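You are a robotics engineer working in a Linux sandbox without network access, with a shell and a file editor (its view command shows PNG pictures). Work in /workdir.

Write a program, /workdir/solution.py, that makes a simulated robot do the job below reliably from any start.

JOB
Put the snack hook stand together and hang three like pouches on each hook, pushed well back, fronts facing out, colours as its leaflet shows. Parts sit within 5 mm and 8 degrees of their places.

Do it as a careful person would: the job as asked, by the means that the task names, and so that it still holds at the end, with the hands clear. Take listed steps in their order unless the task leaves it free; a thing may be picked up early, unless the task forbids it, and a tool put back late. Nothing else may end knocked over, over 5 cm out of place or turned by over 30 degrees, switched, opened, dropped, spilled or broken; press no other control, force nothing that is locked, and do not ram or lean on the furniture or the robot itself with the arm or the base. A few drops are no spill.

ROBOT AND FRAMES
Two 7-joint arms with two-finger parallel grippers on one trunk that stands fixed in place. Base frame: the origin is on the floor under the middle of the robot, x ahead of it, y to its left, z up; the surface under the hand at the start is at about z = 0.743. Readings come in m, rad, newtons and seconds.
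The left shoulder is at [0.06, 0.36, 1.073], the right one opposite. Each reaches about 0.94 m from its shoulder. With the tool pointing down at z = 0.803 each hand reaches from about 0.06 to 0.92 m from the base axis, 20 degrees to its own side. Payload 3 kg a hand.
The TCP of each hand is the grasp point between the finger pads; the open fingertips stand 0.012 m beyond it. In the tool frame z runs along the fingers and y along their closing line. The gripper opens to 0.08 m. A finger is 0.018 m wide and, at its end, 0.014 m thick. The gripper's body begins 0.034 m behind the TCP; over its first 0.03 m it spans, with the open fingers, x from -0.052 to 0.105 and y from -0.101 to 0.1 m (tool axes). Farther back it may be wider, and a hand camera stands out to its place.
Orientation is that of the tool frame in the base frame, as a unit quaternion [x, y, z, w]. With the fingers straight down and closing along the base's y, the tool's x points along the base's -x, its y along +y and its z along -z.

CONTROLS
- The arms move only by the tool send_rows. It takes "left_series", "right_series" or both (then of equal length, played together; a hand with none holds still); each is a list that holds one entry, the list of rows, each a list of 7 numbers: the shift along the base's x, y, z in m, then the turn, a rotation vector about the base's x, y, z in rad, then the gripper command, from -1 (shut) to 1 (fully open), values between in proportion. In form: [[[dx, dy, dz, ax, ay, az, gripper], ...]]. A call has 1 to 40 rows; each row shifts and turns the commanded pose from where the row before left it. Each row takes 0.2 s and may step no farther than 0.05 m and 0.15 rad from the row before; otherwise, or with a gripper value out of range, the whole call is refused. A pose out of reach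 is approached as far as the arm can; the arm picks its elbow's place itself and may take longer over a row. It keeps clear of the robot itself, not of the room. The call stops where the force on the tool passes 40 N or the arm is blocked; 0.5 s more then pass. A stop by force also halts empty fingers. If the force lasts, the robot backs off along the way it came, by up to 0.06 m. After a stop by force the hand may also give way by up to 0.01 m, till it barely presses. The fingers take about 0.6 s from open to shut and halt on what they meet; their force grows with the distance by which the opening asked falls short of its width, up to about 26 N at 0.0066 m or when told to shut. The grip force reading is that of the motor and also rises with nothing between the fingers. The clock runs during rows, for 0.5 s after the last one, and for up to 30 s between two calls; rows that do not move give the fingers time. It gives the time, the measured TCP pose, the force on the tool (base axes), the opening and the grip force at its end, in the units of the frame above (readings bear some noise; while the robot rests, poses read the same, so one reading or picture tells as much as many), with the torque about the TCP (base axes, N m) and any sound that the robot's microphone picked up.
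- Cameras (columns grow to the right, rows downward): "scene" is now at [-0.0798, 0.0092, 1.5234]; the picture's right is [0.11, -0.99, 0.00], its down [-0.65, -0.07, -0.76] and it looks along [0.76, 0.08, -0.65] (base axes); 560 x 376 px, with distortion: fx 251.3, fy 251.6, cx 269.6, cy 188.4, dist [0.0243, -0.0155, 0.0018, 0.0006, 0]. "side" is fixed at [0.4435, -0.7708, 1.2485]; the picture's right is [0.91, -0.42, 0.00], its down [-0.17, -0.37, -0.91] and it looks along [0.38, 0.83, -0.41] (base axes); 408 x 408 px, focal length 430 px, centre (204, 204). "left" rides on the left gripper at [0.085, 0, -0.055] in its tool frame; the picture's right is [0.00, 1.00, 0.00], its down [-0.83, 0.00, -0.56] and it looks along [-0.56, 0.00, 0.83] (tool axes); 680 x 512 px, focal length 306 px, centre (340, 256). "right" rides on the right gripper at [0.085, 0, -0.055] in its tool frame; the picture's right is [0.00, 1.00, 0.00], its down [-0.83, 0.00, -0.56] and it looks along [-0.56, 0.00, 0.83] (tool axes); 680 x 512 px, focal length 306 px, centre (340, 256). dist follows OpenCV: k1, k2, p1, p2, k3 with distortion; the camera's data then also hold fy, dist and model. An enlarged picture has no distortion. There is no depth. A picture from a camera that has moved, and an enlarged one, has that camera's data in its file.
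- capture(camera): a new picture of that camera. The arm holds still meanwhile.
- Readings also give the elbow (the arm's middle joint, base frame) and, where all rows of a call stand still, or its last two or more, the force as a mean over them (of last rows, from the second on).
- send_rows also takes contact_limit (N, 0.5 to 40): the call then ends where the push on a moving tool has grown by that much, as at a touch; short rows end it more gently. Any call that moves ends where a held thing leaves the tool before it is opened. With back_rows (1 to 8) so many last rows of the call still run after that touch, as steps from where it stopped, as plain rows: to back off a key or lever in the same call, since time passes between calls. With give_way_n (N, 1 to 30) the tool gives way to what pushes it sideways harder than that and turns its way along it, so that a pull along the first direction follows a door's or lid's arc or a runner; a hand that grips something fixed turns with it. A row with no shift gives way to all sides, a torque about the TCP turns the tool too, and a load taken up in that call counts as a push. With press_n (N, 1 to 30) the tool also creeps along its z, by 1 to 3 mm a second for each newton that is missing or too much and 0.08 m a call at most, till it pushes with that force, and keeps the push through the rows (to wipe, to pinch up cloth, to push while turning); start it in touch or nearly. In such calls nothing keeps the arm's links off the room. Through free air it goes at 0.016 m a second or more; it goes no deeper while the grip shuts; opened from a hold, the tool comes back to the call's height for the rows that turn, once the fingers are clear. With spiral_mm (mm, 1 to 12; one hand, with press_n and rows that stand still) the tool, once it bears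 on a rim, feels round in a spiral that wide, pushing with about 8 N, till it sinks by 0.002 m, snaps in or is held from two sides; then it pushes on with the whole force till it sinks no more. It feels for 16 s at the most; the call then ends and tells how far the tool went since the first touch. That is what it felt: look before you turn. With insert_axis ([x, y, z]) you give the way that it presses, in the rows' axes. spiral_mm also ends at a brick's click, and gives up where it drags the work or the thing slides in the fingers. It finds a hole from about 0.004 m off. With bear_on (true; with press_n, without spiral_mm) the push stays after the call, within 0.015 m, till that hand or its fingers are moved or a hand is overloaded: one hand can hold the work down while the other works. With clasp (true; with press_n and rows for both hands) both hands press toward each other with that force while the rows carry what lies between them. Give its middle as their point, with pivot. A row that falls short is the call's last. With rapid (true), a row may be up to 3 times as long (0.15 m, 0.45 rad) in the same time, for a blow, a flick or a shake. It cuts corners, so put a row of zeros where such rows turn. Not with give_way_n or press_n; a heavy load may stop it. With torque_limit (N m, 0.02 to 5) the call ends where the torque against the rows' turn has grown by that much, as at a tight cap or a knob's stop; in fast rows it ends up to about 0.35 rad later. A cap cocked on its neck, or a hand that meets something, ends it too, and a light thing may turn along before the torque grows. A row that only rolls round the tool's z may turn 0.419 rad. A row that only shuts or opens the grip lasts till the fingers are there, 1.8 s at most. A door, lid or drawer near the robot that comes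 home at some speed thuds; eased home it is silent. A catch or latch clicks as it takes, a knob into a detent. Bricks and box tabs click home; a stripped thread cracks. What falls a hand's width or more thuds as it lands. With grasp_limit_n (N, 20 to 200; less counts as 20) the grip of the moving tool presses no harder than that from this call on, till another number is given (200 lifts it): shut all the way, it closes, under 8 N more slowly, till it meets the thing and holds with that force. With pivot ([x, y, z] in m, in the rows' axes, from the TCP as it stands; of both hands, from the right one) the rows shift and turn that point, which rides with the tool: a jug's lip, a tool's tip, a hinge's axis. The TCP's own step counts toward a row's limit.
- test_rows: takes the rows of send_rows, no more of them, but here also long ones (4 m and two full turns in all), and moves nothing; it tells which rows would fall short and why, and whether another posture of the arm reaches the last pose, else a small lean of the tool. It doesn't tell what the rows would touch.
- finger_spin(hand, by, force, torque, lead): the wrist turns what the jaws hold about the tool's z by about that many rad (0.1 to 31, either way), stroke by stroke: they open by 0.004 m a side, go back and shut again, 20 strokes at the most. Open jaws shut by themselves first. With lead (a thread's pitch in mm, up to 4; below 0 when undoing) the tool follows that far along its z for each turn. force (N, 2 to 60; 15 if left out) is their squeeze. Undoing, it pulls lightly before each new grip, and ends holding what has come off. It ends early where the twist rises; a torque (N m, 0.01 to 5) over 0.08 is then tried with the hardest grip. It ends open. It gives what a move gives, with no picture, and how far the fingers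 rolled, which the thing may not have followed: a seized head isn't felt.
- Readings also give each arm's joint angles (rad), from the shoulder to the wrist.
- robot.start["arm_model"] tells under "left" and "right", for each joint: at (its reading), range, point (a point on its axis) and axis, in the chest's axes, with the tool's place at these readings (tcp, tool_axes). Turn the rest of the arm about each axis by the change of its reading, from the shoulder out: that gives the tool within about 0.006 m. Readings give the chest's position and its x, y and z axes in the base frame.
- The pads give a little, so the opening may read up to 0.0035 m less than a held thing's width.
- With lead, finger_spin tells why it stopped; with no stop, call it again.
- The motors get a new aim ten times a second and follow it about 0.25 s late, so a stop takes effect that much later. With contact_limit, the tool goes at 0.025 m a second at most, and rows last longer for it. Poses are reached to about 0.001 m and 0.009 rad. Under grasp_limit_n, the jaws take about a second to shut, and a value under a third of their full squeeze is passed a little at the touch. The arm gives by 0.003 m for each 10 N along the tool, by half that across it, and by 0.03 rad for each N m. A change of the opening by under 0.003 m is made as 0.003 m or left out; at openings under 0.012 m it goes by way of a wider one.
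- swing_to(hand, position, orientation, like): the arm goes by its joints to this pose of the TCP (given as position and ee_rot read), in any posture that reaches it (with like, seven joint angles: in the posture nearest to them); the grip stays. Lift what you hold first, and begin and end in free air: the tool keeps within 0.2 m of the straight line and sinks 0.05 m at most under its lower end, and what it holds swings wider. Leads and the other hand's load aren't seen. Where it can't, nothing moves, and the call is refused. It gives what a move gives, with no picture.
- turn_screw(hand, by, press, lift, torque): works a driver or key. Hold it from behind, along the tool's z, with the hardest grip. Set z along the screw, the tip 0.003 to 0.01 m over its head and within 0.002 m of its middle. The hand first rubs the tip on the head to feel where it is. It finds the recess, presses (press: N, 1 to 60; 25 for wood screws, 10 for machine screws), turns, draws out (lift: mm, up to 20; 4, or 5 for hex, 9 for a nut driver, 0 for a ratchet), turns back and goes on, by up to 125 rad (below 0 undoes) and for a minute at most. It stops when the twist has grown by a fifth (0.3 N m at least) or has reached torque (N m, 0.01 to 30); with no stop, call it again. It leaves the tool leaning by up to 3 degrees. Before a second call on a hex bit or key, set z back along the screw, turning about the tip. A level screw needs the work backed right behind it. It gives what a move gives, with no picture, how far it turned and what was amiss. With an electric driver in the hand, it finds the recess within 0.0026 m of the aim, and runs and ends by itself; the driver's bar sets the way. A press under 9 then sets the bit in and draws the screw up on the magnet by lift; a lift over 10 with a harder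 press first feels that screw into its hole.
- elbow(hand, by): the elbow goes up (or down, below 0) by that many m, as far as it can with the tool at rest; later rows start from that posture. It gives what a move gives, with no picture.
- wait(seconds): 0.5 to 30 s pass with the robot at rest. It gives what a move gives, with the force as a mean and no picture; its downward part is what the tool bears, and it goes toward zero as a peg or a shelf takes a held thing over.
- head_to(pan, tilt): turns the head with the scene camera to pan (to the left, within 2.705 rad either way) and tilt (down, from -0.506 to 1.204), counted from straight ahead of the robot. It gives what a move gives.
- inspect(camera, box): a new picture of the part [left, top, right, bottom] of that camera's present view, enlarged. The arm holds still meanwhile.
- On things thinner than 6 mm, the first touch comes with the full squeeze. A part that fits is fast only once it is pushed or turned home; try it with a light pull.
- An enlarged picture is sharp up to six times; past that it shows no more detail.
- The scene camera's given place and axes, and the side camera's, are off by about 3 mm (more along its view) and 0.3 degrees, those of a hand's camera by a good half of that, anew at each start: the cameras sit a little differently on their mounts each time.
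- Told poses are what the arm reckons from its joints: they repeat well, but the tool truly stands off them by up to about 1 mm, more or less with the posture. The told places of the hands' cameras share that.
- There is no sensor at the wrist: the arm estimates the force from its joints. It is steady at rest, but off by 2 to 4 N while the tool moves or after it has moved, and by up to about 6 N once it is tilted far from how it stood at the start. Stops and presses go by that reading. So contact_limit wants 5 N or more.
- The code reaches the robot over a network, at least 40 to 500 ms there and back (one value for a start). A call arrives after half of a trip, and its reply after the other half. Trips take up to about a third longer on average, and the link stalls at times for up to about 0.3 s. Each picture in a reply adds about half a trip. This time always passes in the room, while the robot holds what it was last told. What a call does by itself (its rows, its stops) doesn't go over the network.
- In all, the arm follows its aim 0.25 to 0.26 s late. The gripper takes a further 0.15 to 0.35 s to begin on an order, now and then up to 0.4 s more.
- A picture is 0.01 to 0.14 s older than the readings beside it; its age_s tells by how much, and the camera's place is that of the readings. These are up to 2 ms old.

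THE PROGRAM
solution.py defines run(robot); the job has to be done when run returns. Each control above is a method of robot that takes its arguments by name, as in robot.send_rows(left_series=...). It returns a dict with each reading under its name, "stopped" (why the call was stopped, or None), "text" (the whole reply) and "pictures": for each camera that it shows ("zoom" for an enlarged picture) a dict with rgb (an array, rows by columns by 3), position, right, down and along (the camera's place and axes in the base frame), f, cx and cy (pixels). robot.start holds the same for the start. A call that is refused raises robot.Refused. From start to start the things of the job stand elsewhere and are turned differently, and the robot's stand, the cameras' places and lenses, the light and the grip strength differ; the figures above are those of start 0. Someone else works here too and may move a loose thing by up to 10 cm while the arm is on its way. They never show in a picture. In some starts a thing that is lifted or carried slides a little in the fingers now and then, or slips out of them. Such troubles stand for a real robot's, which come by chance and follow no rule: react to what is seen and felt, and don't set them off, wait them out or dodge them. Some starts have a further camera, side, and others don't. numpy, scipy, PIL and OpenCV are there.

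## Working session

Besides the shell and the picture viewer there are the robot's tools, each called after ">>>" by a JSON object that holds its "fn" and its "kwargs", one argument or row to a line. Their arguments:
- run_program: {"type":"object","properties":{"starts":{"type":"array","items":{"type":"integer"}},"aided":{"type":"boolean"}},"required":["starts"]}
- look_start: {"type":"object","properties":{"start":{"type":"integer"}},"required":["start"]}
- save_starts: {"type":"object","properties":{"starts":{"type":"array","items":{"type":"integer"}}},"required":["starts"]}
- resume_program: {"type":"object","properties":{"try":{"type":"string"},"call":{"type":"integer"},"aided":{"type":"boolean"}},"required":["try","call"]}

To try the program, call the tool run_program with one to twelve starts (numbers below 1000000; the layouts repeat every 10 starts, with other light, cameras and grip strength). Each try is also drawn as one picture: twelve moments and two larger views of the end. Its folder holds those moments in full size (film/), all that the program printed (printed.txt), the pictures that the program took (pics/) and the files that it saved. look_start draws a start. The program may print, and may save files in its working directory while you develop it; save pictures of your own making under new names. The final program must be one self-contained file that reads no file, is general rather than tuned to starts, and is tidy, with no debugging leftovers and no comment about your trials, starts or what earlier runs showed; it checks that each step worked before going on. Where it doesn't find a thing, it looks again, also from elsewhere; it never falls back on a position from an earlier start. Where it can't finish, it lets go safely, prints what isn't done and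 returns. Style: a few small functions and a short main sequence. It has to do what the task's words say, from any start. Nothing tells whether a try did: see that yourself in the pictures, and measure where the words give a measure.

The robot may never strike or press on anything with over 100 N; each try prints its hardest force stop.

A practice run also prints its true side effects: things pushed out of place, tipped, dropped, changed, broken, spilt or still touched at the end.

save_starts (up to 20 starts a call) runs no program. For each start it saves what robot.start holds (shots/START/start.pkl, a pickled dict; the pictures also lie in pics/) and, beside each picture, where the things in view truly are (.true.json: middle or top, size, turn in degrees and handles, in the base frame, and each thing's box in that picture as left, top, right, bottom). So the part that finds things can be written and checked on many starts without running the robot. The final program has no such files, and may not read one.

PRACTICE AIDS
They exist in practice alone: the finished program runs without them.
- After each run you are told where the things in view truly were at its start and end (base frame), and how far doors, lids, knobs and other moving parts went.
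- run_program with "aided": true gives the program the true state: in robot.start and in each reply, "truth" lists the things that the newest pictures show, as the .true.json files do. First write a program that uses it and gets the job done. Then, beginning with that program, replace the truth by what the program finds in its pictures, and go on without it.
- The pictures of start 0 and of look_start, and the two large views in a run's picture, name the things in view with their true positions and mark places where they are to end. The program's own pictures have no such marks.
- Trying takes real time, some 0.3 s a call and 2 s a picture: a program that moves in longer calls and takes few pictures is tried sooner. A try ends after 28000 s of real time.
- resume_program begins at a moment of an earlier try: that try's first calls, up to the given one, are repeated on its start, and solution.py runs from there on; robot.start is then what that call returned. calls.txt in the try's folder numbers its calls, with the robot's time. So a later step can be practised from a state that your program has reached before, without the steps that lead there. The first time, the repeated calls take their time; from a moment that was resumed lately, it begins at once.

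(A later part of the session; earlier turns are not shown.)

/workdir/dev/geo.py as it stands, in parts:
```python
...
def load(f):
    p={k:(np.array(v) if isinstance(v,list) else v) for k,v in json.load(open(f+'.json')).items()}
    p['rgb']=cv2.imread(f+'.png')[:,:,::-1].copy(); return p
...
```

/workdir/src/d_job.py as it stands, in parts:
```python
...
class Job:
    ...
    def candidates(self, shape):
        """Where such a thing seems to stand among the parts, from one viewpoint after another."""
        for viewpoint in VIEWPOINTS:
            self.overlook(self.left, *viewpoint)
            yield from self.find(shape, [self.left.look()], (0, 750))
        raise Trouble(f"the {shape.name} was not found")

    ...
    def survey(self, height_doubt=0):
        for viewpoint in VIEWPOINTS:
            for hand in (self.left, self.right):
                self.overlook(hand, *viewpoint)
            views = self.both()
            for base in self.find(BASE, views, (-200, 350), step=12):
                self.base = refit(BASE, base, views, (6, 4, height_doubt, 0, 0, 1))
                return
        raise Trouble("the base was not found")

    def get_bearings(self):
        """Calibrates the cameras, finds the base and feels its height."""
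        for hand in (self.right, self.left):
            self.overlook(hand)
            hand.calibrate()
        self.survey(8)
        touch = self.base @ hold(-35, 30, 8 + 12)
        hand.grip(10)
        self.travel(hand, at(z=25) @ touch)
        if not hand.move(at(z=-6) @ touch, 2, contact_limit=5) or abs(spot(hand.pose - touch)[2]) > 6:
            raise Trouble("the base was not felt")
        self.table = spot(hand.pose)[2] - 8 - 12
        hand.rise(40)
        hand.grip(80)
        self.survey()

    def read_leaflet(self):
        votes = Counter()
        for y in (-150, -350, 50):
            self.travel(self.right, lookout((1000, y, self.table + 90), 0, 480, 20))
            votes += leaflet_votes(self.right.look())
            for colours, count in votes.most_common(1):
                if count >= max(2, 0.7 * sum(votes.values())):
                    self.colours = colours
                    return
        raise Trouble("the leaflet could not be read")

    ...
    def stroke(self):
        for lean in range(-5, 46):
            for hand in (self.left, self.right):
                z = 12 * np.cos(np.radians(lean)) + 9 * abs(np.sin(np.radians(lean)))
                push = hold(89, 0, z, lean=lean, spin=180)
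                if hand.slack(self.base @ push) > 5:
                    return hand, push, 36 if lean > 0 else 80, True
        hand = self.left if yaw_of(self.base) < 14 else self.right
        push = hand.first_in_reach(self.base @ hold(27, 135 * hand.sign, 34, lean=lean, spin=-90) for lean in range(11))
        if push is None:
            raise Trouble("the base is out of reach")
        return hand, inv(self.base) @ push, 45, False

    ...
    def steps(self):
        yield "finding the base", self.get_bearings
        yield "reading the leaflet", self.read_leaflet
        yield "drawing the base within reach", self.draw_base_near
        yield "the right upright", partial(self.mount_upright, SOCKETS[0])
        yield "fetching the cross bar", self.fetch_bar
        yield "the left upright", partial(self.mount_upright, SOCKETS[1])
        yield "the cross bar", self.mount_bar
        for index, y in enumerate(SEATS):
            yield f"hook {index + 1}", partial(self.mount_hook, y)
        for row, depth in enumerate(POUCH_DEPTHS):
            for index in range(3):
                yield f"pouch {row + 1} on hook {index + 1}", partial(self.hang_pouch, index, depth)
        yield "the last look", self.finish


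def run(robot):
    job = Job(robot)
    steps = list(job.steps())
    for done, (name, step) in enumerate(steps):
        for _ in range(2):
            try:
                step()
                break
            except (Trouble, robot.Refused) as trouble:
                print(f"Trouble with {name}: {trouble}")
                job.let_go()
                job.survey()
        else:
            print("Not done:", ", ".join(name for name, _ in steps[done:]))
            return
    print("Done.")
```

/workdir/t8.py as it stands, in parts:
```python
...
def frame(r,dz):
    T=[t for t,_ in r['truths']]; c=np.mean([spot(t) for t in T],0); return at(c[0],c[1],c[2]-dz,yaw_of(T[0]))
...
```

```bash
cd /workdir; rm -rf src; mkdir src
cat > src/a_head.py <<'E'
"""Builds the snack hook stand and hangs three like pouches on each of its hooks.

Lengths are in mm and angles in degrees. A pose is a 4 x 4 matrix in the base frame.
A thing's own x axis points away from the robot, its y to the left and its z up.
"""
from collections import Counter, namedtuple
from functools import cache, partial
from itertools import product

import cv2
import numpy as np
from numpy.linalg import inv, norm
from scipy.spatial.transform import Rotation


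class Trouble(Exception):
    """A step did not work."""


# ---------------------------------------------------------------- poses

def at(x=0.0, y=0.0, z=0.0, yaw=0.0, pitch=0.0, roll=0.0):
    pose = np.eye(4)
    if yaw or pitch or roll:
        pose[:3, :3] = Rotation.from_euler("ZYX", [yaw, pitch, roll], degrees=True).as_matrix()
    pose[:3, 3] = x, y, z
    return pose


def hold(x=0.0, y=0.0, z=0.0, lean=0.0, tip=0.0, spin=0.0):
    """A tool pointing down. Lean brings its wrist toward the robot, tip to the right;
    spin swings its camera from the robot's side round to the right."""
    return at(x, y, z, pitch=-lean, roll=tip) @ at(yaw=spin, pitch=180)


def lookout(point, heading, distance, lean):
    """The tool pose whose camera faces the point from that distance."""
    return at(*point, yaw=heading) @ hold(lean=lean) @ at(0.562 * distance - 85, 0, 55 - 0.827 * distance)


def spot(pose):
    return pose[:3, 3]


def yaw_of(pose):
    return np.degrees(np.arctan2(-pose[0, 1], pose[1, 1]))


def tilt_of(pose):
    return np.degrees(np.arccos(np.clip(pose[2, 2], -1, 1)))


def level(pose):
    return at(*spot(pose), yaw_of(pose))


def carry(pose, points):
    return np.asarray(points) @ pose[:3, :3].T + spot(pose)


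def turn_between(start, end):
    return Rotation.from_matrix(end[:3, :3] @ start[:3, :3].T).as_rotvec()


def near(one, other, distance, angle):
    return (norm(spot(one) - spot(other)) <= distance
            and np.degrees(norm(turn_between(one, other))) <= angle)
E
cat > src/b_things.py <<'E'


# ---------------------------------------------------------------- things

Grip = namedtuple("Grip", "pose width opening")


class Shape:
    """A tint and a body of boxes: middle x, y, z, then half sizes."""

    def __init__(self, name, tint, boxes, hole=0):
        self.name, self.tint, self.boxes, self.hole = name, tint, np.array(boxes, float), hole
        self.pivot = np.zeros(3)

    def outline(self, width, count, eye=None):
        """Pairs of points just inside and outside the edges; given an eye, of the silhouette."""
        rng = np.random.default_rng(0)
        share = self.boxes[:, 3:].ravel() ** 0.8
        box, axis = np.divmod(rng.choice(share.size, count, p=share / share.sum()), 3)
        middle, half, along = self.boxes[box, :3], self.boxes[box, 3:], np.eye(3)[axis]
        out = rng.choice([-1, 1], (count, 3)) * (1 - along)
        edge = middle + half * (out + along * rng.uniform(-0.9, 0.9, (count, 1)))
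        step = width * rng.uniform(0.2, 1, (count, 1))
        pairs = np.array([edge - np.minimum(step, half) * out, edge + step * out])
        if eye is not None:
            pairs = pairs[:, ~self.hides(eye, edge + 0.2 * out, np.inf)]
        if self.hole:
            angle = np.linspace(0, 2 * np.pi, count // 8, endpoint=False)
            ring = np.column_stack([0 * angle, np.cos(angle), np.sin(angle)])
            step = np.minimum(step[:len(ring)], self.hole)
            pairs = np.hstack([pairs, [ring * (self.hole + step), ring * (self.hole - step)]])
        return pairs

    def hides(self, eye, points, depth=1.0):
        """Which rays from the eye through the points meet the body within that depth."""
        rays = (points - eye)[:, None] + 1e-9
        middle, half = (self.boxes[:, :3] - eye) / rays, self.boxes[:, 3:] / abs(rays)
        enter, leave = (middle - half).max(2), (middle + half).min(2)
        return ((enter < leave) & (enter < depth) & (leave > 0)).any(1)

    def bounds(self, pose):
        """Middles and half sizes of the upright boxes that enclose its boxes at that pose."""
        return carry(pose, self.boxes[:, :3]), self.boxes[:, 3:] @ abs(pose[:3, :3]).T


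class Part(Shape):
    """A shape that gets picked up: by a usual grip where it stands, by a handle where it has
    fallen. Its first box is the main one, and its twins are the moves that leave it the same."""

    def __init__(self, name, tint, boxes, usual, handles, twins=(at(),), hole=0):
        super().__init__(name, tint, boxes, hole)
        self.usual, self.handles, self.twins, self.pivot = usual, handles, twins, self.boxes[0, :3]


class Thing:
    """A shape at a pose. It is not sure while it is handled or missing."""

    def __init__(self, shape, pose):
        self.shape, self.pose, self.home = shape, pose, pose
        self.sure, self.mounted = True, False

    def middle(self):
        return carry(self.pose, self.shape.pivot)

    def twins(self):
        return sorted((self.pose @ twin for twin in self.shape.twins), key=lambda pose: -pose[0, 0])

    def hides(self, eye, points):
        return self.shape.hides(carry(inv(self.pose), eye), carry(inv(self.pose), points))

    def apart(self, other, gap):
        middle, half = other.shape.bounds(inv(self.pose) @ other.pose)
        boxes = self.shape.boxes[:, None]
        return (abs(boxes[..., :3] - middle) > boxes[..., 3:] + half + gap).any(2)

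    def meets(self, other, gap):
        apart = self.apart(other, gap)
        return not (apart.all() or (apart | other.apart(self, gap).T).all())


@cache
def gripper(opening):
    fingers = [(0, side * (opening / 2 + y), z, half_x, half_y, half_z) for side in (-1, 1)
               for y, z, half_x, half_y, half_z in ((7, 2.5, 9, 7, 9.5), (18, -21, 11, 10, 14))]
    body = [(0, 0, -70, 21, 102, 36), (-41, 0, -65, 11, 30, 17), (0, 0, -185, 50, 50, 79)]
    camera = [(91, 0, -67, 17, 16, 17), (50, 0, -80, 30, 16, 10)]
    return Shape("gripper", None, fingers + body + camera)


def pads(opening):
    return Shape("finger pad", "black",
                 [(0.2, side * (opening / 2 + 5), 2.55, 8.85, 4.67, 7.45) for side in (-1, 1)])


def handles(axis, width, points):
    """The grips from all round that close along that axis on one of the points."""
    return [Grip(at(*point, 90 * (axis == "x")) @ hold(lean=lean, spin=spin), width, min(width + 22, 80))
            for point, lean, spin in product(points, range(-180, 180, 9), (0, 180))]


def pouch(tint):
    pinch = hold(0, -18, -4, tip=18, spin=90) @ at(z=-12)
    return Part(tint + " pouch", tint, [(0, 0, -43, 1, 33, 57), (0, 0, -62, 9.5, 22, 28)], hole=6,
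                usual=[Grip(at(z=-100, pitch=-lean) @ at(z=100) @ pinch, 1.8, 28) for lean in range(7)],
                handles=handles("y", 66, [(0, 0, -42), (0, 0, -80)])
                + handles("x", 1.8, [(0, -19, -4), (0, 19, -4)]))


SOCKETS = (-135, 135)
SEATS = (80, 0, -80)
TABLE = Shape("table", None, [(800, 0, -50, 2000, 2000, 50)])
WRIST = Shape("wrist", None, [(0, 0, 0, 60, 60, 60)])
HOLDER = Shape("holder", "wood", [(0, 0, 6, 35, 60, 6)] + [(0, y, 24, 14, 14, 12) for y in (-30, 30)])
REST = Shape("hook rest", "wood", [(-20, 0, 4, 40, 75, 4), (0, 0, 26, 2.5, 75, 19)])
CARTON = Shape("carton", "wood", [(0, 0, -90, 70, 114, 14)])
BASE = Shape("base", "grey", [(0, 0, 4, 75, 150, 4)] + [(50, y, 23, 11.5, 11.5, 15) for y in SOCKETS])
POSTS = Shape("pair of uprights", "black", [(50, y, 123, 8, 8, 85) for y in SOCKETS])
UPRIGHT = Part("upright", "black", [(0, 0, 100, 8, 8, 100)],
               usual=[Grip(hold(z=188, lean=25), 16, 50)],
               handles=handles("y", 16, [(0, 0, 180)]),
               twins=[at(0, 0, z, yaw, 0, roll) for yaw in (0, 90, 180, 270) for z, roll in ((0, 0), (200, 180))])
BAR = Part("cross bar", "red", [(0, 0, 14.1, 2.5, 124, 11.9)]
           + [(0, y, 13.75, 11.5, 11.5, 13.75) for y in SOCKETS]
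           + [(0, y + lug, 29, 2.5, 1.5, 3) for y in SEATS for lug in (-15, 15)],
           usual=[Grip(hold(z=22, tip=-5, spin=-90), 4.8, 30)],
           handles=handles("y", 34.6, [(0, 0, 32)]) + handles("y", 23, [(9, y, 14) for y in SOCKETS]),
           twins=[at(), at(yaw=180)])
HOOK = Part("hook", "steel", [(-49.5, 0, 0, 44, 1.4, 1.4), (0, 0, 8, 5.75, 11, 14)]
            + [(-93 - x, 0, 0.4 * x, 1.25, 1.3, 1.3) for x in np.arange(1.25, 12, 2.5)],
            usual=[Grip(hold(z=23, tip=-20, spin=-90), 11.3, 30)],
            handles=handles("x", 11.3, [(0, 0, 19), (0, -14, 4), (0, 14, 4)]))
TIP = Shape("hook's tip", "steel", [(-75.5, 0, 0, 17.5, 1.4, 1.4), *HOOK.boxes[2:]])
POUCHES = {tint: pouch(tint) for tint in ("green", "red", "yellow")}
HEADERS = {tint: Shape(tint + " pouch", tint, [(0, 0, -4, 1, 33, 18)], hole=6) for tint in POUCHES}
E
cat > src/c_see.py <<'E'


# ---------------------------------------------------------------- seeing

HUES = {"red": (358, 18, 0.15), "yellow": (45, 18, 0.45), "green": (105, 40, 0.2), "wood": (32, 16, 0.25)}
QUARTER_TURNS = Rotation.create_group("O")


def ramp(value, low, high):
    return np.clip((value - low) / (high - low), 0, 1)


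class View:
    """A picture with its camera's pose, and the things (screens) that hide parts of it."""

    def __init__(self, picture, shift=0.0, white=1.0, screens=()):
        self.rgb = (picture["rgb"] / white).astype(np.float32)
        self.eye = 1000 * np.array(picture["position"]) + shift
        self.axes = np.column_stack([picture[key] for key in ("right", "down", "along")])
        self.focal, self.centre = picture["f"], np.array([picture["cx"], picture["cy"]])
        self.size = np.array(self.rgb.shape[1::-1])
        self.screens, self.tints = screens, {}

    def pixels(self, points):
        seen = (points - self.eye) @ self.axes
        return seen[..., :2] * self.focal / np.maximum(seen[..., 2:], 1) + self.centre

    def shows(self, points):
        shown = (abs(self.pixels(points) - self.size / 2) < self.size / 2 - 2).all(1)
        for screen in self.screens:
            shown &= ~screen.hides(self.eye, points)
        return shown

    def read(self, image, points):
        where = (self.pixels(points) - 0.5).astype(np.float32)
        return cv2.remap(image, where, None, cv2.INTER_LINEAR, borderMode=cv2.BORDER_REPLICATE)

    def tint(self, name):
        """How well each pixel has that tint, from 0 to 1. For steel, how much it is a thin line."""
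        if name not in self.tints:
            hue, strength, light = cv2.split(cv2.cvtColor(self.rgb + 0.02, cv2.COLOR_RGB2HSV))
            dark = ramp(light, 0.62, 0.35)
            if name == "black":
                share = dark * ramp(strength, 0.6, 0.4)
            elif name == "grey":
                share = (1 - dark) * ramp(strength, 0.27, 0.1)
            elif name == "steel":
                shade = np.uint8(128 * np.sqrt(np.minimum(self.rgb, 3.9)))
                share = ramp(cv2.absdiff(shade, cv2.medianBlur(shade, 11)).sum(2), 15, 45)
                share = cv2.dilate(share, np.ones((3, 3)))
            else:
                middle, span, least = HUES[name]
                off = abs((hue - middle + 180) % 360 - 180)
                share = ramp(off, span, 0.6 * span) * ramp(strength, least, least + 0.25)
            self.tints[name] = share.astype(np.float32)
        return self.tints[name]


def match(shape, poses, view, pairs):
    """For each pose, the sum over the pairs of how the tint falls off from inside to outside.
    Bare steel has no tint of its own, so any change of colour counts there."""
    points = pairs.reshape(-1, 3) @ poses[:, :3, :3].transpose(0, 2, 1) + poses[:, None, :3, 3]
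    if shape.tint == "steel":
        inner, outer = np.split(np.sqrt(view.read(view.rgb, points)), 2, axis=1)
        return ramp(abs(inner - outer).sum(2), 0, 0.3).sum(1)
    inner, outer = np.split(view.read(view.tint(shape.tint), points), 2, axis=1)
    return (inner - outer).sum(1)


def around(guess, steps, pivot=np.zeros(3)):
    """Poses at these steps (x, y, z, then turns about x, y, z) from the guess, in its own axes."""
    moves = np.tile(np.eye(4), (len(steps), 1, 1))
    moves[:, :3, :3] = Rotation.from_rotvec(steps[:, 3:], degrees=True).as_matrix()
    moves[:, :3, 3] = steps[:, :3] + pivot - moves[:, :3, :3] @ pivot
    return guess @ moves


def fit(shape, guess, views, doubt):
    """The pose near the guess whose silhouette suits the views best, and how well (0 to 1)."""
    rng = np.random.default_rng(0)
    doubt = np.array(doubt, float)
    grain = min(norm(view.eye - spot(guess)) / view.focal for view in views)
    pose, best, scatter = guess, np.zeros(6), np.eye(6)
    for width in np.geomspace(max(1.5 * doubt[:3].max(), 3 * grain), max(0.8, 2 * grain), 3):
        sights = []
        for view in views:
            pairs = shape.outline(width, 1200, carry(inv(pose), view.eye))
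            pairs = pairs[:, view.shows(carry(pose, pairs.reshape(-1, 3))).reshape(2, -1).all(0)]
            sights += [(view, pairs)] * (pairs.size > 0)
        count = sum(pairs.shape[1] for _, pairs in sights)
        if count < 20:
            return guess, 0.0
        for _ in range(6):
            tries = rng.multivariate_normal(best, scatter, 300)
            poses = around(guess, tries * doubt, shape.pivot)
            scores = sum(match(shape, poses, *sight) for sight in sights) / count
            elite = np.argsort(0.004 * (tries ** 2).sum(1) - scores)[:40]
            spread, best = tries[elite] - best, tries[elite[:15]].mean(0)
            scatter = 1.5 * spread.T @ spread / len(elite) + 1e-4 * np.eye(6)
        pose = around(guess, best[None] * doubt, shape.pivot)[0]
        scatter = 4 * scatter + 0.03 * np.eye(6)
    return pose, float(scores[elite[0]])


def convincing(shape, score):
    return score > (0.55 if shape.tint == "steel" else 0.3)


def refit(shape, guess, views, doubt):
    pose, score = fit(shape, guess, views, doubt)
    if not convincing(shape, score):
        raise Trouble(f"the {shape.name} is not where it should be")
    return pose


def register(view, shape, pose, point):
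    """Shifts the view to show a fixed thing just at that pose, which cancels its errors at the point."""
    seen, score = fit(shape, pose, [view], (2, 2, 1, 0, 0, 0.3))
    if score > 0.35:
        view.eye = view.eye + point - carry(seen @ inv(pose), point)
    return score > 0.35


def shortlist(shape, poses, views, width, count):
    """The best few of many poses, no two of them at the same spot."""
    pairs, middles = shape.outline(width, 160), poses[:, :3, :3] @ shape.pivot + poses[:, :3, 3]
    scores = np.concatenate([sum(match(shape, poses[i:i + 4000], view, pairs) for view in views)
                             for i in range(0, len(poses), 4000)])
    for _ in range(count):
        yield poses[scores.argmax()]
        scores[norm(middles - middles[scores.argmax()], axis=1) < 30] = -np.inf


def ranked(shape, guesses, views, doubt):
    """The fits from these guesses, best first; what is largely hidden counts for less."""
    fits, body = [], shape.outline(1, 160)[0]
    for guess in guesses:
        pose, score = fit(shape, guess, views, doubt)
        shown = np.any([view.shows(carry(pose, body)) for view in views], axis=0).mean()
        fits.append((pose, score * min(1, 1.3 * shown)))
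    return sorted(fits, key=lambda item: -item[1])


def search(shape, views, z, y_range, count=1, step=8):
    """Where such things stand at that height, facing the robot more or less."""
    grid = np.arange(470, 1050, step), np.arange(*y_range, step), z, 0, 0, np.arange(-48, 49, 8)
    poses = around(at(), np.array(np.meshgrid(*grid), float).reshape(6, -1).T)
    found = []
    for pose, score in ranked(shape, shortlist(shape, poses, views, 1.2 * step, count + 4), views,
                              (6, 6, 0, 0, 0, 5)):
        if convincing(shape, score) and not any(near(pose, other, 70, 180) for other in found):
            found.append(pose)
    return found


def fallen_poses(shape, views, table):
    """Likely poses of a thing that lies anyhow, from points that have its tint in all views."""
    rng, count = np.random.default_rng(0), 60000
    points = rng.uniform((450, -700, 0), (1050, 800, 1), (1000, 1000, 3))
    points[..., 2] = table + 2 + 220 * points[..., 2] ** 4
    points = points[np.all([view.read(view.tint(shape.tint), points) > 0.5 for view in views], axis=0)]
    for view in views:
        points = points[view.shows(points)]
    if not len(points):
        return []
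    askew = rng.normal(0, 0.5, (count, 3)) * (rng.random((count, 1)) < 0.3)
    turns = (Rotation.from_rotvec(askew) * Rotation.from_rotvec(rng.uniform(0, (0, 0, np.pi), (count, 3)))
             * QUARTER_TURNS[rng.integers(24, size=count)])
    spots = rng.choice(points, count) - turns.apply(rng.choice(shape.outline(20, 300)[0], count))
    poses = around(at(), np.hstack([spots, turns.as_rotvec(degrees=True)]))
    return list(shortlist(shape, poses, views, 8, 8))


def flips(shape, pose):
    """The poses that a part which lies along the same line may have."""
    axis = shape.boxes[0, 3:].argmax()
    turns = QUARTER_TURNS[abs(QUARTER_TURNS.as_matrix()[:, axis, axis]) > 0.5].as_rotvec(degrees=True)
    return around(pose, np.hstack([0 * turns, turns]), shape.pivot)


def loose(shape, distance):
    """The doubt about a part whose ends may be off by that distance in any direction."""
    half = shape.boxes[0, 3:]
    return np.r_[[distance] * 3, np.degrees(distance / np.maximum(np.sqrt(half @ half - half ** 2), 30))]


def leaflet_votes(view):
    """The order of the colours, from the robot's left, in each drawing of the filled stand."""
    masks = {tint: view.tint(tint) > 0.5 for tint in POUCHES}
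    inked = cv2.dilate(np.any(list(masks.values()), axis=0).astype(np.uint8), np.ones((3, 3)))
    count, labels, boxes, _ = cv2.connectedComponentsWithStats(inked)
    votes = Counter()
    for label in range(1, count):
        columns = {tint: np.nonzero(mask & (labels == label))[1] for tint, mask in masks.items()}
        if boxes[label, 2:4].max() < 0.2 * view.focal and min(map(len, columns.values())) > 25:
            votes[tuple(sorted(columns, key=lambda tint: -np.median(columns[tint])))] += 1
    return votes
E
cat > src/d_hand.py <<'E'


# ---------------------------------------------------------------- a hand

class Hand:
    def __init__(self, robot, side):
        self.robot, self.side, self.sign = robot, side, 1 if side == "left" else -1
        self.shoulder = np.array([60, 360 * self.sign, 1073])
        self.opening, self.offset, self.white = 80, np.zeros(3), np.ones(3)
        self.load = self.grasp = self.lens = self.lens_pose = None
        self.note(robot.start)

    def note(self, reply):
        self.pose = at(*1000 * np.array(reply[self.side + "_position"]))
        self.pose[:3, :3] = Rotation.from_quat(reply[self.side + "_ee_rot"]).as_matrix()
        self.width = 1000 * reply[self.side + "_grip_width"]
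        if self.load:
            self.load.pose = self.pose @ inv(self.grasp)
        return reply

    def wrist(self, pose):
        behind = carry(pose, [0, 0, -207])
        across = np.cross(np.cross(pose[:3, 2], self.shoulder - behind), pose[:3, 2])
        return behind + 88 * across / norm(across)

    def slack(self, pose):
        """How much farther than to this pose the arm could stretch."""
        return 719 - norm(self.wrist(pose) - self.shoulder)

    def reaches(self, pose):
        x, y, _ = self.wrist(pose) - self.shoulder
        return (self.slack(pose) > 6
                and abs(np.degrees(self.split(pose)[6] - np.arctan2(y, x)) + 45 * self.sign) < 155)

    def bodies(self, poses, opening=None):
        """The gripper, the wrist and the load, with the tool at each of these poses."""
        for pose in poses:
            yield Thing(gripper(round(opening or self.width)), pose)
            yield Thing(WRIST, at(*self.wrist(pose)))
            if self.load:
                yield Thing(self.load.shape, pose @ inv(self.grasp))

    def split(self, pose):
        """Position, tilt and spin, the spin counted within the wrist's range."""
        turn = Rotation.from_matrix(pose[:3, :3] * (-1, 1, -1))
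        low = -np.pi * (1 + self.sign / 4)
        spin = (2 * np.arctan2(*turn.as_quat()[2:]) - low) % (2 * np.pi) + low
        return np.r_[spot(pose), (turn * Rotation.from_rotvec([0, 0, -spin])).as_rotvec(), spin]

    @staticmethod
    def join(parts):
        pose = at(*parts[:3])
        pose[:3, :3] = Rotation.from_rotvec(parts[3:6]).as_matrix()
        return pose @ hold(spin=np.degrees(parts[6]))

    def path(self, corners, step=40, turn=0.145):
        poses, corners = [corners[0]], [self.split(corner) for corner in corners]
        for start, change in zip(corners, np.diff(corners, axis=0)):
            count = int(max(norm(change[:3]) / step, (norm(change[3:6]) + abs(change[6])) / turn)) + 1
            poses += [self.join(start + change * (k + 1) / count) for k in range(count)]
        return poses

    def series(self, poses):
        rows = [[*(spot(b) - spot(a)) / 1000, *turn_between(a, b), self.opening / 40 - 1]
                for a, b in zip(poses, poses[1:])]
        return {self.side + "_series": [np.array(rows).tolist()]}

    def can_follow(self, corners):
        try:
            reply = self.robot.test_rows(**self.series(self.path([self.pose, *corners], 400, 0.8)))
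        except self.robot.Refused:
            return False
        return "fall short" not in reply["text"]

    def send(self, poses, **limits):
        """Goes through the poses and tells whether a touch ended that."""
        for first in range(0, len(poses) - 1, 40):
            reply = self.robot.send_rows(**self.series(poses[first:first + 41]), **limits)
            stopped = self.note(reply)["stopped"]
            if self.load and (self.width < 0.8 or "left the tool" in str(stopped)):
                name, self.load = self.load.shape.name, None
                raise Trouble(f"the {name} slipped out of the fingers")
            if stopped and not limits:
                raise Trouble(stopped)
            if stopped:
                return True
        return False

    def move(self, goal, step=40, **limits):
        return self.send(self.path([self.pose, goal], step), **limits)

    def follow(self, corners):
        for corner in corners:
            if not near(corner, self.pose, 5, 3):
                self.move(corner, 30 if self.load else 45)

    def trim(self, goal, step=15):
        for _ in range(3):
            if not near(self.pose, goal, 0.6, 0.25):
                self.move(goal, step)
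        if not near(self.pose, goal, 3, 2):
            raise Trouble(f"the {self.side} hand fell short")

    def rise(self, height, step=40):
        self.move(at(z=height) @ self.pose, step)

    def feel(self, goal):
        """Sinks slowly through that pose and tells whether it touched."""
        self.trim(at(z=12) @ goal)
        return self.move(at(z=-6) @ goal, 2, contact_limit=5)

    def grip(self, opening):
        if opening != self.opening:
            self.opening = opening
            self.send([self.pose] * 4)

    def take(self, thing, grip):
        thing.sure = False
        self.grip(0)
        if abs(self.width - grip.width) > 1 + grip.width / 20:
            raise Trouble(f"the grasp missed the {thing.shape.name}")
        self.load, self.grasp = thing, inv(thing.pose) @ self.pose

    def release(self, clearance, height):
        self.load = None
        self.grip(min(self.width + clearance, 80))
        self.rise(height, height / 4)

    def calibrate(self):
        """Learns the camera's colour cast, and where it truly sits, from the open fingers."""
        self.grip(80)
        picture = self.robot.capture(camera=self.side)["pictures"][self.side]
        self.lens, self.lens_pose = View(picture), self.pose
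        flanks = [(9, side * y, z) for side in (-1, 1) for y, z in ((52, 0), (52, 4), (57, -18), (59, -22))]
        self.white = np.median(self.lens.read(self.lens.rgb, carry(self.pose, [flanks]))[0], axis=0)
        seen = refit(pads(self.width), self.pose, [View(picture, 0, self.white)], (2.5, 2, 2.5, 0, 0, 0))
        self.offset = spot(inv(seen) @ self.pose)

    def look(self, point=None, radius=0, screens=()):
        """A view, enlarged about the point if one is given."""
        if point is None:
            picture = self.robot.capture(camera=self.side)["pictures"][self.side]
        else:
            lens, point = self.lens, carry(self.lens_pose @ inv(self.pose), point)
            part = radius * lens.focal / ((point - lens.eye) @ lens.axes[:, 2]) / lens.size[1]
            half = lens.size * np.clip(part, 0.1, 0.5)
            middle = np.clip(lens.pixels(point), half, lens.size - half)
            box = [int(edge) for edge in (*(middle - half), *(middle + half))]
            picture = self.robot.inspect(camera=self.side, box=box)["pictures"]["zoom"]
        return View(picture, self.pose[:3, :3] @ self.offset, self.white, [self.screen(), *screens])

    def screen(self):
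        boxes = gripper(round(self.width)).boxes[:5] + (0, 0, 0, 2, 1.5, 1.5)
        return Thing(Shape("gripper", None, boxes), self.pose)
E
cat > src/e_bench.py <<'E'


# ---------------------------------------------------------------- both hands among the things

HEADROOM = 285
RESTING = [at()] + [at(pitch=-90) @ at(yaw=yaw) for yaw in (0, 90, 180, 270)]


class Bench:
    """The table, the things known to be on it, and the two hands."""

    def __init__(self, robot):
        self.left, self.right = self.hands = Hand(robot, "left"), Hand(robot, "right")
        self.table, self.things, self.base = 743, [], Thing(BASE, at())

    def other(self, hand):
        return self.left if hand is self.right else self.right

    def hand_for(self, thing):
        return self.right if thing.shape.hole else self.left

    def known(self, but=None):
        return [thing for thing in self.things if thing.sure and thing is not but]

    def clear(self, bodies, gap, but=None):
        obstacles = [Thing(TABLE, at(z=self.table)), *self.known(but)]
        return not any(body.meets(obstacle, gap) for body in bodies for obstacle in obstacles)

    def door(self, hand, pose, opening=None, but=None):
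        """From where the hand can go straight up: that pose, or one drawn out from under the hooks."""
        for door in (at(x=-back) @ pose for back in range(0, 240, 20)):
            if not self.clear(hand.bodies([door], opening), 0, but):
                return None
            if self.clear(hand.bodies([at(z=z) @ door for z in range(25, 250, 25)], opening), 3, but):
                return door
        return None

    def raised(self, hand, pose, height):
        pose = at(z=max(0, self.table + height - spot(pose)[2])) @ pose
        while hand.slack(pose) < 4:
            pose[:2, 3] += 0.01 * (hand.shoulder - spot(pose))[:2]
        return pose

    def route(self, hand, goal, lowest=HEADROOM):
        """The corners of a clear way to the goal: out, up, across, down and in."""
        doors = [end if (door := self.door(hand, end)) is None else door for end in (hand.pose, goal)]
        for height in range(lowest, 500, 30):
            across = [self.raised(hand, door, height) for door in doors]
            if self.clear(hand.bodies(hand.path(across, 25)), 10):
                return [doors[0], *across, doors[1], goal]
        raise Trouble(f"the {hand.side} hand has no clear way")

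    def stand_aside(self, hand):
        hand.follow(self.route(hand, hold(520, 520 * hand.sign, self.table + 360)))

    def travel(self, hand, goal, lowest=HEADROOM):
        if not near(goal, hand.pose, 5, 3):
            other, route = self.other(hand), self.route(hand, goal, lowest)
            passing = product(hand.bodies(hand.path([hand.pose, *route])), other.bodies([other.pose]))
            if any(mine.meets(its, 20) for mine, its in passing):
                self.stand_aside(other)
            hand.follow(route)

    def both(self, point=None, radius=0, screens=()):
        return [hand.look(point, radius, [self.other(hand).screen(), *screens]) for hand in self.hands]

    def look_round(self, point, radius, lean=10):
        """Views of the point from two sides."""
        hand, views = self.left if point[1] > 50 else self.right, []
        if norm(spot(self.other(hand).pose)[:2] - point[:2]) < 400:
            self.stand_aside(self.other(hand))
        for heading in (32, -32):
            self.travel(hand, lookout(point, heading, 430, lean), 260)
            views.append(hand.look(point, radius, self.known()))
        return views

    def examine(self, thing):
        """Learns from close views exactly how the thing lies."""
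        shape, thing.sure = thing.shape, False
        views = self.look_round(thing.middle(), shape.boxes[0, 3:].max() + 35)
        thing.pose, score = ranked(shape, flips(shape, thing.pose), views, loose(shape, 4))[0]
        thing.sure = convincing(shape, score)
        return thing.sure

    def track_down(self, thing, hints):
        """Looks for a missing thing: where it was last, then where it came from, then all over."""
        shape, last, home = thing.shape, spot(thing.pose)[:2], spot(thing.home)[:2]
        hints = [thing.pose, thing.home, *hints]
        alike = [other.middle() for other in self.known() if other.shape is shape]
        for where, lean in ((0.75 * last + 0.25 * home, 10), (0.25 * last + 0.75 * home, -10), (last, -10),
                            ((700, -350), 0), ((700, 50), 10), ((700, 450), 0)):
            views = self.look_round(np.r_[where, self.table], 300, lean)
            guesses = hints + fallen_poses(shape, views, self.table)
            for thing.pose, score in ranked(shape, guesses, views, loose(shape, 6)):
                if convincing(shape, score) and all(norm(thing.middle() - other) > 14 for other in alike):
                    if self.examine(thing):
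                        return
                    break
        thing.pose = hints[0]
        raise Trouble(f"the {shape.name} was not found")

    def suits(self, hand, tool, grip, but=None):
        """Whether the hand can come to that pose, and shut and open there."""
        return (tilt_of(tool) > 115 and hand.reaches(tool)
                and all(self.clear(hand.bodies([tool], width), 3, but) for width in (grip.opening, grip.width + 9))
                and self.door(hand, at(z=35) @ tool, grip.opening, but) is not None)

    def usual_grip(self, thing, pose):
        """The usual grip that would take the thing at that pose, if there is one."""
        grips = thing.shape.usual if tilt_of(pose) < 12 else []
        return next((grip for grip in grips
                     if self.suits(self.hand_for(thing), level(pose) @ grip.pose, grip, thing)), None)

    def pickups(self, thing):
        """Each hand, twin pose and grip that can take the thing as it lies."""
        for hand, pose, grip in product(self.hands, thing.twins(), thing.shape.handles):
            for lift in (4, 8, 12):
                tool = at(z=lift) @ pose @ grip.pose
                if self.suits(hand, tool, grip):
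                    yield hand, pose, grip._replace(pose=inv(pose) @ tool)
                    break

    def places(self, thing, resting):
        """Free places where the thing can rest that way, the handiest first."""
        middles, halves = thing.shape.bounds(resting)
        settled = at(*-middles[0, :2], (halves - middles)[:, 2].max()) @ resting
        spots = [at(x, y, self.table) for x, y in product((600, 660, 720), range(-450, 551, 50))]
        spots = [self.base.pose @ at(-45, 0, 8), *sorted(spots, key=lambda it: norm(spot(it) - thing.middle()))]
        places = [it @ at(yaw=yaw) @ settled for it in spots for yaw in sorted(range(-150, 181, 30), key=abs)]
        return [place for place in places if self.clear([Thing(thing.shape, at(z=31) @ place)], 30, thing)
                and (tilt_of(place) > 45 or self.usual_grip(thing, place))]

    def plan_shift(self, thing):
        """A hand, pose, grip and place that stand the thing up, or else lay it in the open."""
        def cost(option):
            (hand, pose, grip), index = option
            steepness = min(tilt_of(pose @ grip.pose), tilt_of(RESTING[index] @ grip.pose) + 10)
            return 90 * (index > 0) - steepness + abs(grip.pose[1, 3]) / 3

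        places = cache(lambda index: self.places(thing, RESTING[index]))
        for (hand, pose, grip), index in sorted(product(self.pickups(thing), range(len(RESTING))), key=cost):
            if tilt_of(RESTING[index] @ grip.pose) > 115:
                for place in places(index):
                    if self.suits(hand, place @ grip.pose, grip, thing):
                        ends = pose @ grip.pose, place @ grip.pose
                        tops = [self.raised(hand, end, HEADROOM) for end in ends]
                        if not hand.can_follow([tops[0], ends[0]]):
                            break
                        if hand.can_follow([*tops, ends[1]]):
                            return hand, pose, grip, place
        raise Trouble(f"the {thing.shape.name} lies where it cannot be gripped")

    def put_down(self, hand, place):
        thing = hand.load
        self.travel(hand, at(z=35) @ place @ hand.grasp, 0)
        hand.feel(place @ hand.grasp)
        hand.release(16, 35)
        thing.pose = place

    def shift(self, thing):
        hand, thing.pose, grip, place = self.plan_shift(thing)
        hand.grip(grip.opening)
        self.travel(hand, at(z=35) @ thing.pose @ grip.pose)
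        if hand.feel(thing.pose @ grip.pose):
            hand.rise(1.5)
        hand.take(thing, grip)
        hand.rise(35, 10)
        self.put_down(hand, place)
        if not self.examine(thing):
            raise Trouble(f"the {thing.shape.name} did not stay where it was put")

    def make_ready(self, thing):
        """Gets the thing to stand where a usual grip can take it, and returns that grip."""
        for _ in range(4):
            for pose in thing.twins():
                if grip := self.usual_grip(thing, pose):
                    thing.pose = pose
                    return grip
            self.shift(thing)
        raise Trouble(f"the {thing.shape.name} would not stand up")

    def pick(self, hand, thing, grip):
        shape = HEADERS[thing.shape.tint] if thing.shape.hole else thing.shape
        hand.grip(grip.opening)
        self.travel(hand, self.raised(hand, level(thing.pose) @ at(-35, 0, 80) @ grip.pose, 0))
        thing.sure = False
        view = hand.look(screens=self.known())
        pose = level(refit(shape, thing.pose, [view], (2.5, 2.5, 0.5, 0, 0, 2)))
        hand.trim(at(z=30) @ pose @ grip.pose)
        hand.trim(pose @ grip.pose, 8)
        thing.pose = hand.pose @ inv(thing.shape.usual[0].pose)
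        hand.take(thing, grip)
        hand.rise(40, 10)

    def fetch(self, thing, watch):
        """Takes the thing in its usual grip, with the other hand watching from that pose."""
        hand = self.hand_for(thing)
        if not hand.load:
            grip = self.make_ready(thing)
            self.travel(self.other(hand), watch)
            self.pick(hand, thing, grip)
        self.travel(self.other(hand), watch)
E
cat > src/f_job.py <<'E'


# ---------------------------------------------------------------- the job

BAR_PLACE = at(50, 0, 184)
HOOK_SAG = at(-2, 0, -1, pitch=-5)
POUCH_DEPTHS = (16, 37, 58)
NUDGES = ((0, 0), (0, 0), (1.5, 0), (0, -2), (-1.5, 0), (0, 2))
VIEWPOINTS = ((0, 0), (-60, -120), (40, 100))
TRIES = 4


class Job(Bench):
    def __init__(self, robot):
        super().__init__(robot)
        self.colours = None

    def stock(self, shape):
        return [thing for thing in self.things if thing.shape is shape]

    def overlook(self, hand, ahead=0, outward=0):
        self.travel(hand, lookout((770 + ahead, 50 + hand.sign * (280 + outward), self.table), 0, 500, 0))

    def survey(self, height_doubt=0):
        """Finds the base, and with it all that is mounted on it."""
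        for viewpoint in VIEWPOINTS:
            for hand in self.hands:
                self.overlook(hand, *viewpoint)
            views = self.both()
            for guess in search(BASE, views, self.table, (-200, 350), step=12):
                pose = refit(BASE, guess, views, (6, 4, height_doubt, 0, 0, 1))
                for thing in self.things:
                    if thing.mounted:
                        thing.pose = pose @ inv(self.base.pose) @ thing.pose
                self.base.pose = pose
                return
        raise Trouble("the base was not found")

    def get_bearings(self):
        """Calibrates the cameras, finds the base and feels its height."""
        for hand in (self.right, self.left):
            self.overlook(hand)
            hand.calibrate()
        self.survey(8)
        touch = self.base.pose @ hold(-35, 30, 8 + 12)
        hand.grip(10)
        self.travel(hand, at(z=25) @ touch)
        if not hand.feel(touch) or abs(spot(hand.pose - touch)[2]) > 6:
            raise Trouble("the base was not felt")
        self.table = spot(hand.pose)[2] - 8 - 12
        hand.rise(40)
        hand.grip(80)
        self.survey()

    def read_leaflet(self):
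        votes = Counter()
        for y in (-150, -350, 50):
            self.travel(self.right, lookout((1000, y, self.table + 90), 0, 480, 20))
            votes += leaflet_votes(self.right.look())
            for colours, count in votes.most_common(1):
                if count >= max(2, 0.7 * sum(votes.values())):
                    self.colours = colours
                    return
        raise Trouble("the leaflet could not be read")

    def find_parts(self, rack, shape=None, slots=()):
        """A thing that stands on the left, and the parts in its slots."""
        for viewpoint in VIEWPOINTS:
            self.overlook(self.left, *viewpoint)
            for pose in search(rack, [self.left.look()], self.table, (0, 750)):
                view = self.left.look(carry(pose, (0, 0, 40)), 110, [Thing(rack, pose)])
                fits = [fit(shape, pose @ slot, [view], (1.5, 2, 0, 0, 0, 1)) for slot in slots]
                if not slots or any(convincing(shape, score - 0.05) for _, score in fits):
                    return [Thing(rack, pose), *(Thing(shape, pose @ slot) for slot in slots)]
        raise Trouble(f"the {rack.name} was not found")

    def find_pouches(self):
        """The carton and its pouches, those in front first."""
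        for ahead, aside in VIEWPOINTS:
            self.travel(self.right, lookout((770 + ahead, -260 + aside, self.table + 100), 20, 380, 0))
            views = [self.right.look()]
            pouches = [Thing(shape, pose) for shape in POUCHES.values()
                       for pose in search(shape, views, self.table + 104, (-600, 0), 3)[:3]]
            if len(pouches) == 9:
                carton = Thing(CARTON, level(np.mean([thing.pose for thing in pouches], axis=0)))
                return [carton, *sorted(pouches, key=lambda thing: spot(thing.pose) @ carton.pose[:3, 0])]
        raise Trouble("not all pouches were found")

    def take_stock(self):
        self.things = [self.base, *self.find_pouches(), *self.find_parts(BAR),
                       *self.find_parts(HOLDER, UPRIGHT, [at(0, y, 12) for y in (-30, 30)]),
                       *self.find_parts(REST, HOOK, [at(0, y, 27, pitch=-2) for y in (50, 0, -50)])]

    def workable(self, base):
        return min(self.left.slack(base @ at(50, SOCKETS[0], 8) @ UPRIGHT.usual[0].pose),
                   self.left.slack(base @ BAR_PLACE @ BAR.usual[0].pose),
                   self.left.slack(base @ BAR_PLACE @ at(0, SEATS[2], 8) @ HOOK.usual[0].pose),
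                   self.right.slack(base @ at(-32, SEATS[0], 182) @ POUCHES["red"].usual[0].pose)) > 10

    def stroke(self):
        """A hand and its pose behind the base's rear edge, or failing that, in front of a socket."""
        base = self.base.pose
        for lean, hand in product(range(-5, 46), self.hands):
            z = 12 * np.cos(np.radians(lean)) + 9 * abs(np.sin(np.radians(lean)))
            push = hold(89, 0, z, lean=lean, spin=180)
            if hand.slack(base @ push) > 5:
                return hand, push, 36 if lean > 0 else 80, True
        hand = self.left if yaw_of(base) < 14 else self.right
        for lean in range(11):
            push = hold(27, 135 * hand.sign, 34, lean=lean, spin=-90)
            if hand.slack(base @ push) > 6:
                return hand, push, 45, False
        raise Trouble("the base is out of reach")

    def draw_base_near(self):
        base, last = self.base, None
        for _ in range(12):
            needed = next(d for d in range(0, 400, 5) if self.workable(at(x=-d) @ base.pose))
            if not needed:
                return self.survey() if last else None
            hand, push, length, on_table = self.stroke()
            if last != (hand, on_table):
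                self.travel(hand, at(z=70) @ base.pose @ push)
                base.pose = refit(BASE, base.pose, [hand.look()], (4, 4, 0, 0, 0, 2))
            last = hand, on_table
            hand.feel(at(z=2 if on_table else 6) @ base.pose @ push)
            length = min(length, needed + 10)
            turn = (spot(base.pose)[1] - 60) / 10 - yaw_of(base.pose)
            goal = base.pose @ at(-length, yaw=np.clip(turn, -length / 12, length / 12) * on_table)
            hand.move(at(z=1) @ goal @ inv(base.pose) @ hand.pose, 6)
            hand.move(goal @ at(6, 0, 40) @ push, 12)
            hand.rise(50)
            guess = goal @ at(5) if on_table else base.pose @ at(-12, yaw=8)
            base.pose = refit(BASE, guess, [hand.look()], (8, 5, 0, 0, 0, 4))
        raise Trouble("the base would not come near")

    def account_for(self, thing, *hints):
        if not thing.sure and not any(hand.load for hand in self.hands):
            self.track_down(thing, hints)

    def seat(self, thing, place, support, gap, focus, radius, doubt):
        """Lowers the held part from that gap into its place on the support."""
        hand, focus = self.left, carry(place, focus)

        def look(guess, doubt):
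            views = self.both(focus, radius)
            if not any([register(view, support.shape, support.pose, spot(guess)) for view in views]):
                raise Trouble(f"the {support.shape.name} is not where it was")
            return refit(thing.shape, guess, views, doubt)

        self.travel(hand, at(z=gap) @ place @ hand.grasp)
        for nudge in NUDGES:
            hand.grasp = inv(look(thing.pose, doubt)) @ hand.pose
            hand.trim(place @ at(*nudge, gap - 5) @ hand.grasp)
            hand.move(place @ at(*nudge, -6) @ hand.grasp, 3, contact_limit=7)
            if spot(thing.pose - place)[2] < 5:
                hand.release(14, 50)
                thing.pose, thing.sure = look(place, (2, 2, 2, 1, 3, 1)), True
                return
            hand.move(at(z=gap) @ place @ hand.grasp, 10)
        raise Trouble(f"the {thing.shape.name} would not go home")

    def mount(self, thing, place, watch, *seating):
        def seated():
            return thing.sure and any(near(pose, place, 5, 8) for pose in thing.twins())

        self.account_for(thing, place)
        if not seated():
            self.fetch(thing, watch)
            self.seat(thing, place, *seating)
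        if not seated():
            thing.sure = False
            raise Trouble(f"the {thing.shape.name} does not sit right")
        thing.pose, thing.mounted = place, True

    def mount_upright(self, index):
        place = self.base.pose @ at(50, SOCKETS[index], 8)
        watch = lookout(carry(place, (0, 0, 40)), 55, 350, 16)
        self.mount(self.stock(UPRIGHT)[index], place, watch, self.base, 55, (0, 0, 50), 80, (3, 2, 3, 0.3, 1.5, 0))

    def bring_bar_near(self):
        bar, = self.stock(BAR)
        if bar.sure:
            self.examine(bar)
        self.account_for(bar)
        self.make_ready(bar)

    def mount_bar(self):
        place = self.base.pose @ BAR_PLACE
        watch = lookout(spot(place), 50, 420, 35)
        self.mount(*self.stock(BAR), place, watch,
                   Thing(POSTS, self.base.pose), 36, (0, -40, 30), 150, (2, 3, 3, 1.5, 0, 0.5))

    def mount_hook(self, index):
        (bar,), hook = self.stock(BAR), self.stock(HOOK)[index]
        place = bar.pose @ at(0, SEATS[index], 8)
        watch = lookout(carry(place, (0, 0, 12)), yaw_of(place) + 30, 340, 33)
        self.mount(hook, place, watch, bar, 38, (-30, 0, 25), 75, (1.5, 3, 3, 2, 1, 0))
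        hook.pose = place @ HOOK_SAG

    def thread(self, pouch, hook):
        """Brings the held pouch round to the hook's tip and slips its hole over it."""
        hand, base = self.right, self.base.pose

        def onto(*point):
            return at(*carry(hook.pose, point), yaw_of(base)) @ hand.grasp

        def look():
            return self.both(carry(hook.pose, (-110, -10, 0)), 55, [Thing(pouch.shape, pouch.pose)])

        self.travel(hand, base @ at(-95, -215, 230) @ hand.grasp, 0)
        hand.move(onto(-145, -18, 10), 30)
        try:
            views = look()
            hook.pose = refit(TIP, hook.pose, views, (3, 0, 0, 0, 2, 1.5))
            views[0].screens.pop()
            held = refit(HEADERS[pouch.shape.tint], pouch.pose, views[:1], (0, 3, 3, 5, 0, 0))
            hand.grasp = inv(level(held)) @ hand.pose
            hand.trim(onto(-120, 0, 7.5))
            for point in ((-105, 0, 5.5), (-93, 0, 2.5), (-80, 0, 1.5)):
                if hand.move(onto(*point), 4, contact_limit=8):
                    raise Trouble("the pouch caught on the hook")
            refit(TIP, hook.pose, look(), (2, 0, 0, 0, 1, 1))
        except Trouble:
            hand.move(onto(-145, 0, 6) if hand.load else at(z=30) @ hand.pose, 8)
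            raise
        hand.move(onto(-80, 0, -2), 3)
        hand.release(8, 30)

    def push_back(self, pouch, hook, depth):
        """Pushes the pouch along the hook, with a finger on either side of the rod."""
        hand = self.left

        def along(x, z):
            return at(*carry(hook.pose, (x, 0, z)), yaw_of(hook.pose)) @ hold(lean=20)

        self.overlook(self.right, 0, 100)
        hand.grip(24)
        self.travel(hand, along(-135, 12), 0)
        hand.trim(along(-120, 8))
        pouch.sure = False
        hand.move(along(-depth - 13.6, 8), 5, contact_limit=8)
        hand.move(along(-depth - 65, 20), 15)
        view = hand.look(carry(hanging(hook, depth), (0, 0, -25)), 60)
        pouch.pose = refit(HEADERS[pouch.shape.tint], hanging(hook, depth), [view], (3, 1.5, 1, 2, 2, 3))
        if not near(pouch.pose, hanging(hook, depth), 10, 20):
            raise Trouble("the pouch did not slide back")
        pouch.sure = pouch.mounted = True

    def hang_pouch(self, index, row):
        hook, pouch = self.stock(HOOK)[index], self.stock(POUCHES[self.colours[index]])[row]
        on_hook = [hanging(hook, depth) for depth in range(POUCH_DEPTHS[row], 105, 12)]
        self.account_for(pouch, *on_hook)
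        if not (pouch.sure and any(near(pouch.pose, pose, 12, 45) for pose in on_hook)):
            self.fetch(pouch, lookout(carry(hook.pose, (-105, 0, 5)), yaw_of(hook.pose) - 30, 330, 36))
            self.thread(pouch, hook)
        self.push_back(pouch, hook, POUCH_DEPTHS[row])

    def last_look(self):
        base = self.base.pose
        self.travel(self.left, lookout(carry(base, (0, 0, 150)), yaw_of(base), 330, 25))
        view = self.left.look(carry(base, (0, 0, 150)), 120)
        for hook, colour in zip(self.stock(HOOK), self.colours):
            refit(POUCHES[colour], hanging(hook, POUCH_DEPTHS[-1]), [view], (3, 2, 2, 2, 2, 3))

    def free_fingers(self):
        """Opens the fingers that have shut on nothing or on the wrong thing, and draws them up."""
        for hand in self.hands:
            if hand.opening == 0 and not hand.load:
                hand.release(10, 35)

    def regroup(self):
        self.free_fingers()
        if self.things:
            self.survey()

    def clear_hands(self):
        """Stands what a hand still holds on a free spot, and draws both hands away."""
        self.free_fingers()
        for hand in self.hands:
            if hand.load:
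                grip = Grip(hand.grasp, hand.width, min(hand.width + 16, 80))
                self.put_down(hand, next(place for resting in RESTING for place in self.places(hand.load, resting)
                                         if self.suits(hand, place @ hand.grasp, grip)))
        for hand in self.hands:
            self.stand_aside(hand)

    def steps(self):
        yield "finding the base", self.get_bearings
        yield "reading the leaflet", self.read_leaflet
        yield "finding the parts", self.take_stock
        yield "drawing the base within reach", self.draw_base_near
        yield "the right upright", partial(self.mount_upright, 0)
        yield "bringing the cross bar within reach", self.bring_bar_near
        yield "the left upright", partial(self.mount_upright, 1)
        yield "the cross bar", self.mount_bar
        for index in range(3):
            yield f"hook {index + 1}", partial(self.mount_hook, index)
        for row, index in product(range(3), range(3)):
            yield f"pouch {row + 1} on hook {index + 1}", partial(self.hang_pouch, index, row)
        yield "the last look", self.last_look


def hanging(hook, depth):
    """The pose of a pouch that hangs that far out on the hook."""
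    return at(*carry(hook.pose, (-depth, 0, -4.6)), yaw_of(hook.pose))


def attempt(robot, job, name, step):
    for again in range(TRIES):
        try:
            if again:
                job.regroup()
            step()
            return True
        except (Trouble, robot.Refused) as trouble:
            print(f"Trouble with {name}: {trouble}")
    return False


def run(robot):
    job = Job(robot)
    steps = list(job.steps())
    while steps and attempt(robot, job, *steps[0]):
        del steps[0]
    attempt(robot, job, "clearing the hands", job.clear_hands)
    print("Not done: " + ", ".join(name for name, _ in steps) if steps else "Done.")
E
wc -l src/*
```

```text
   67 src/a_head.py
  134 src/b_things.py
  197 src/c_see.py
  154 src/d_hand.py
  202 src/e_bench.py
  327 src/f_job.py
 1081 total
```

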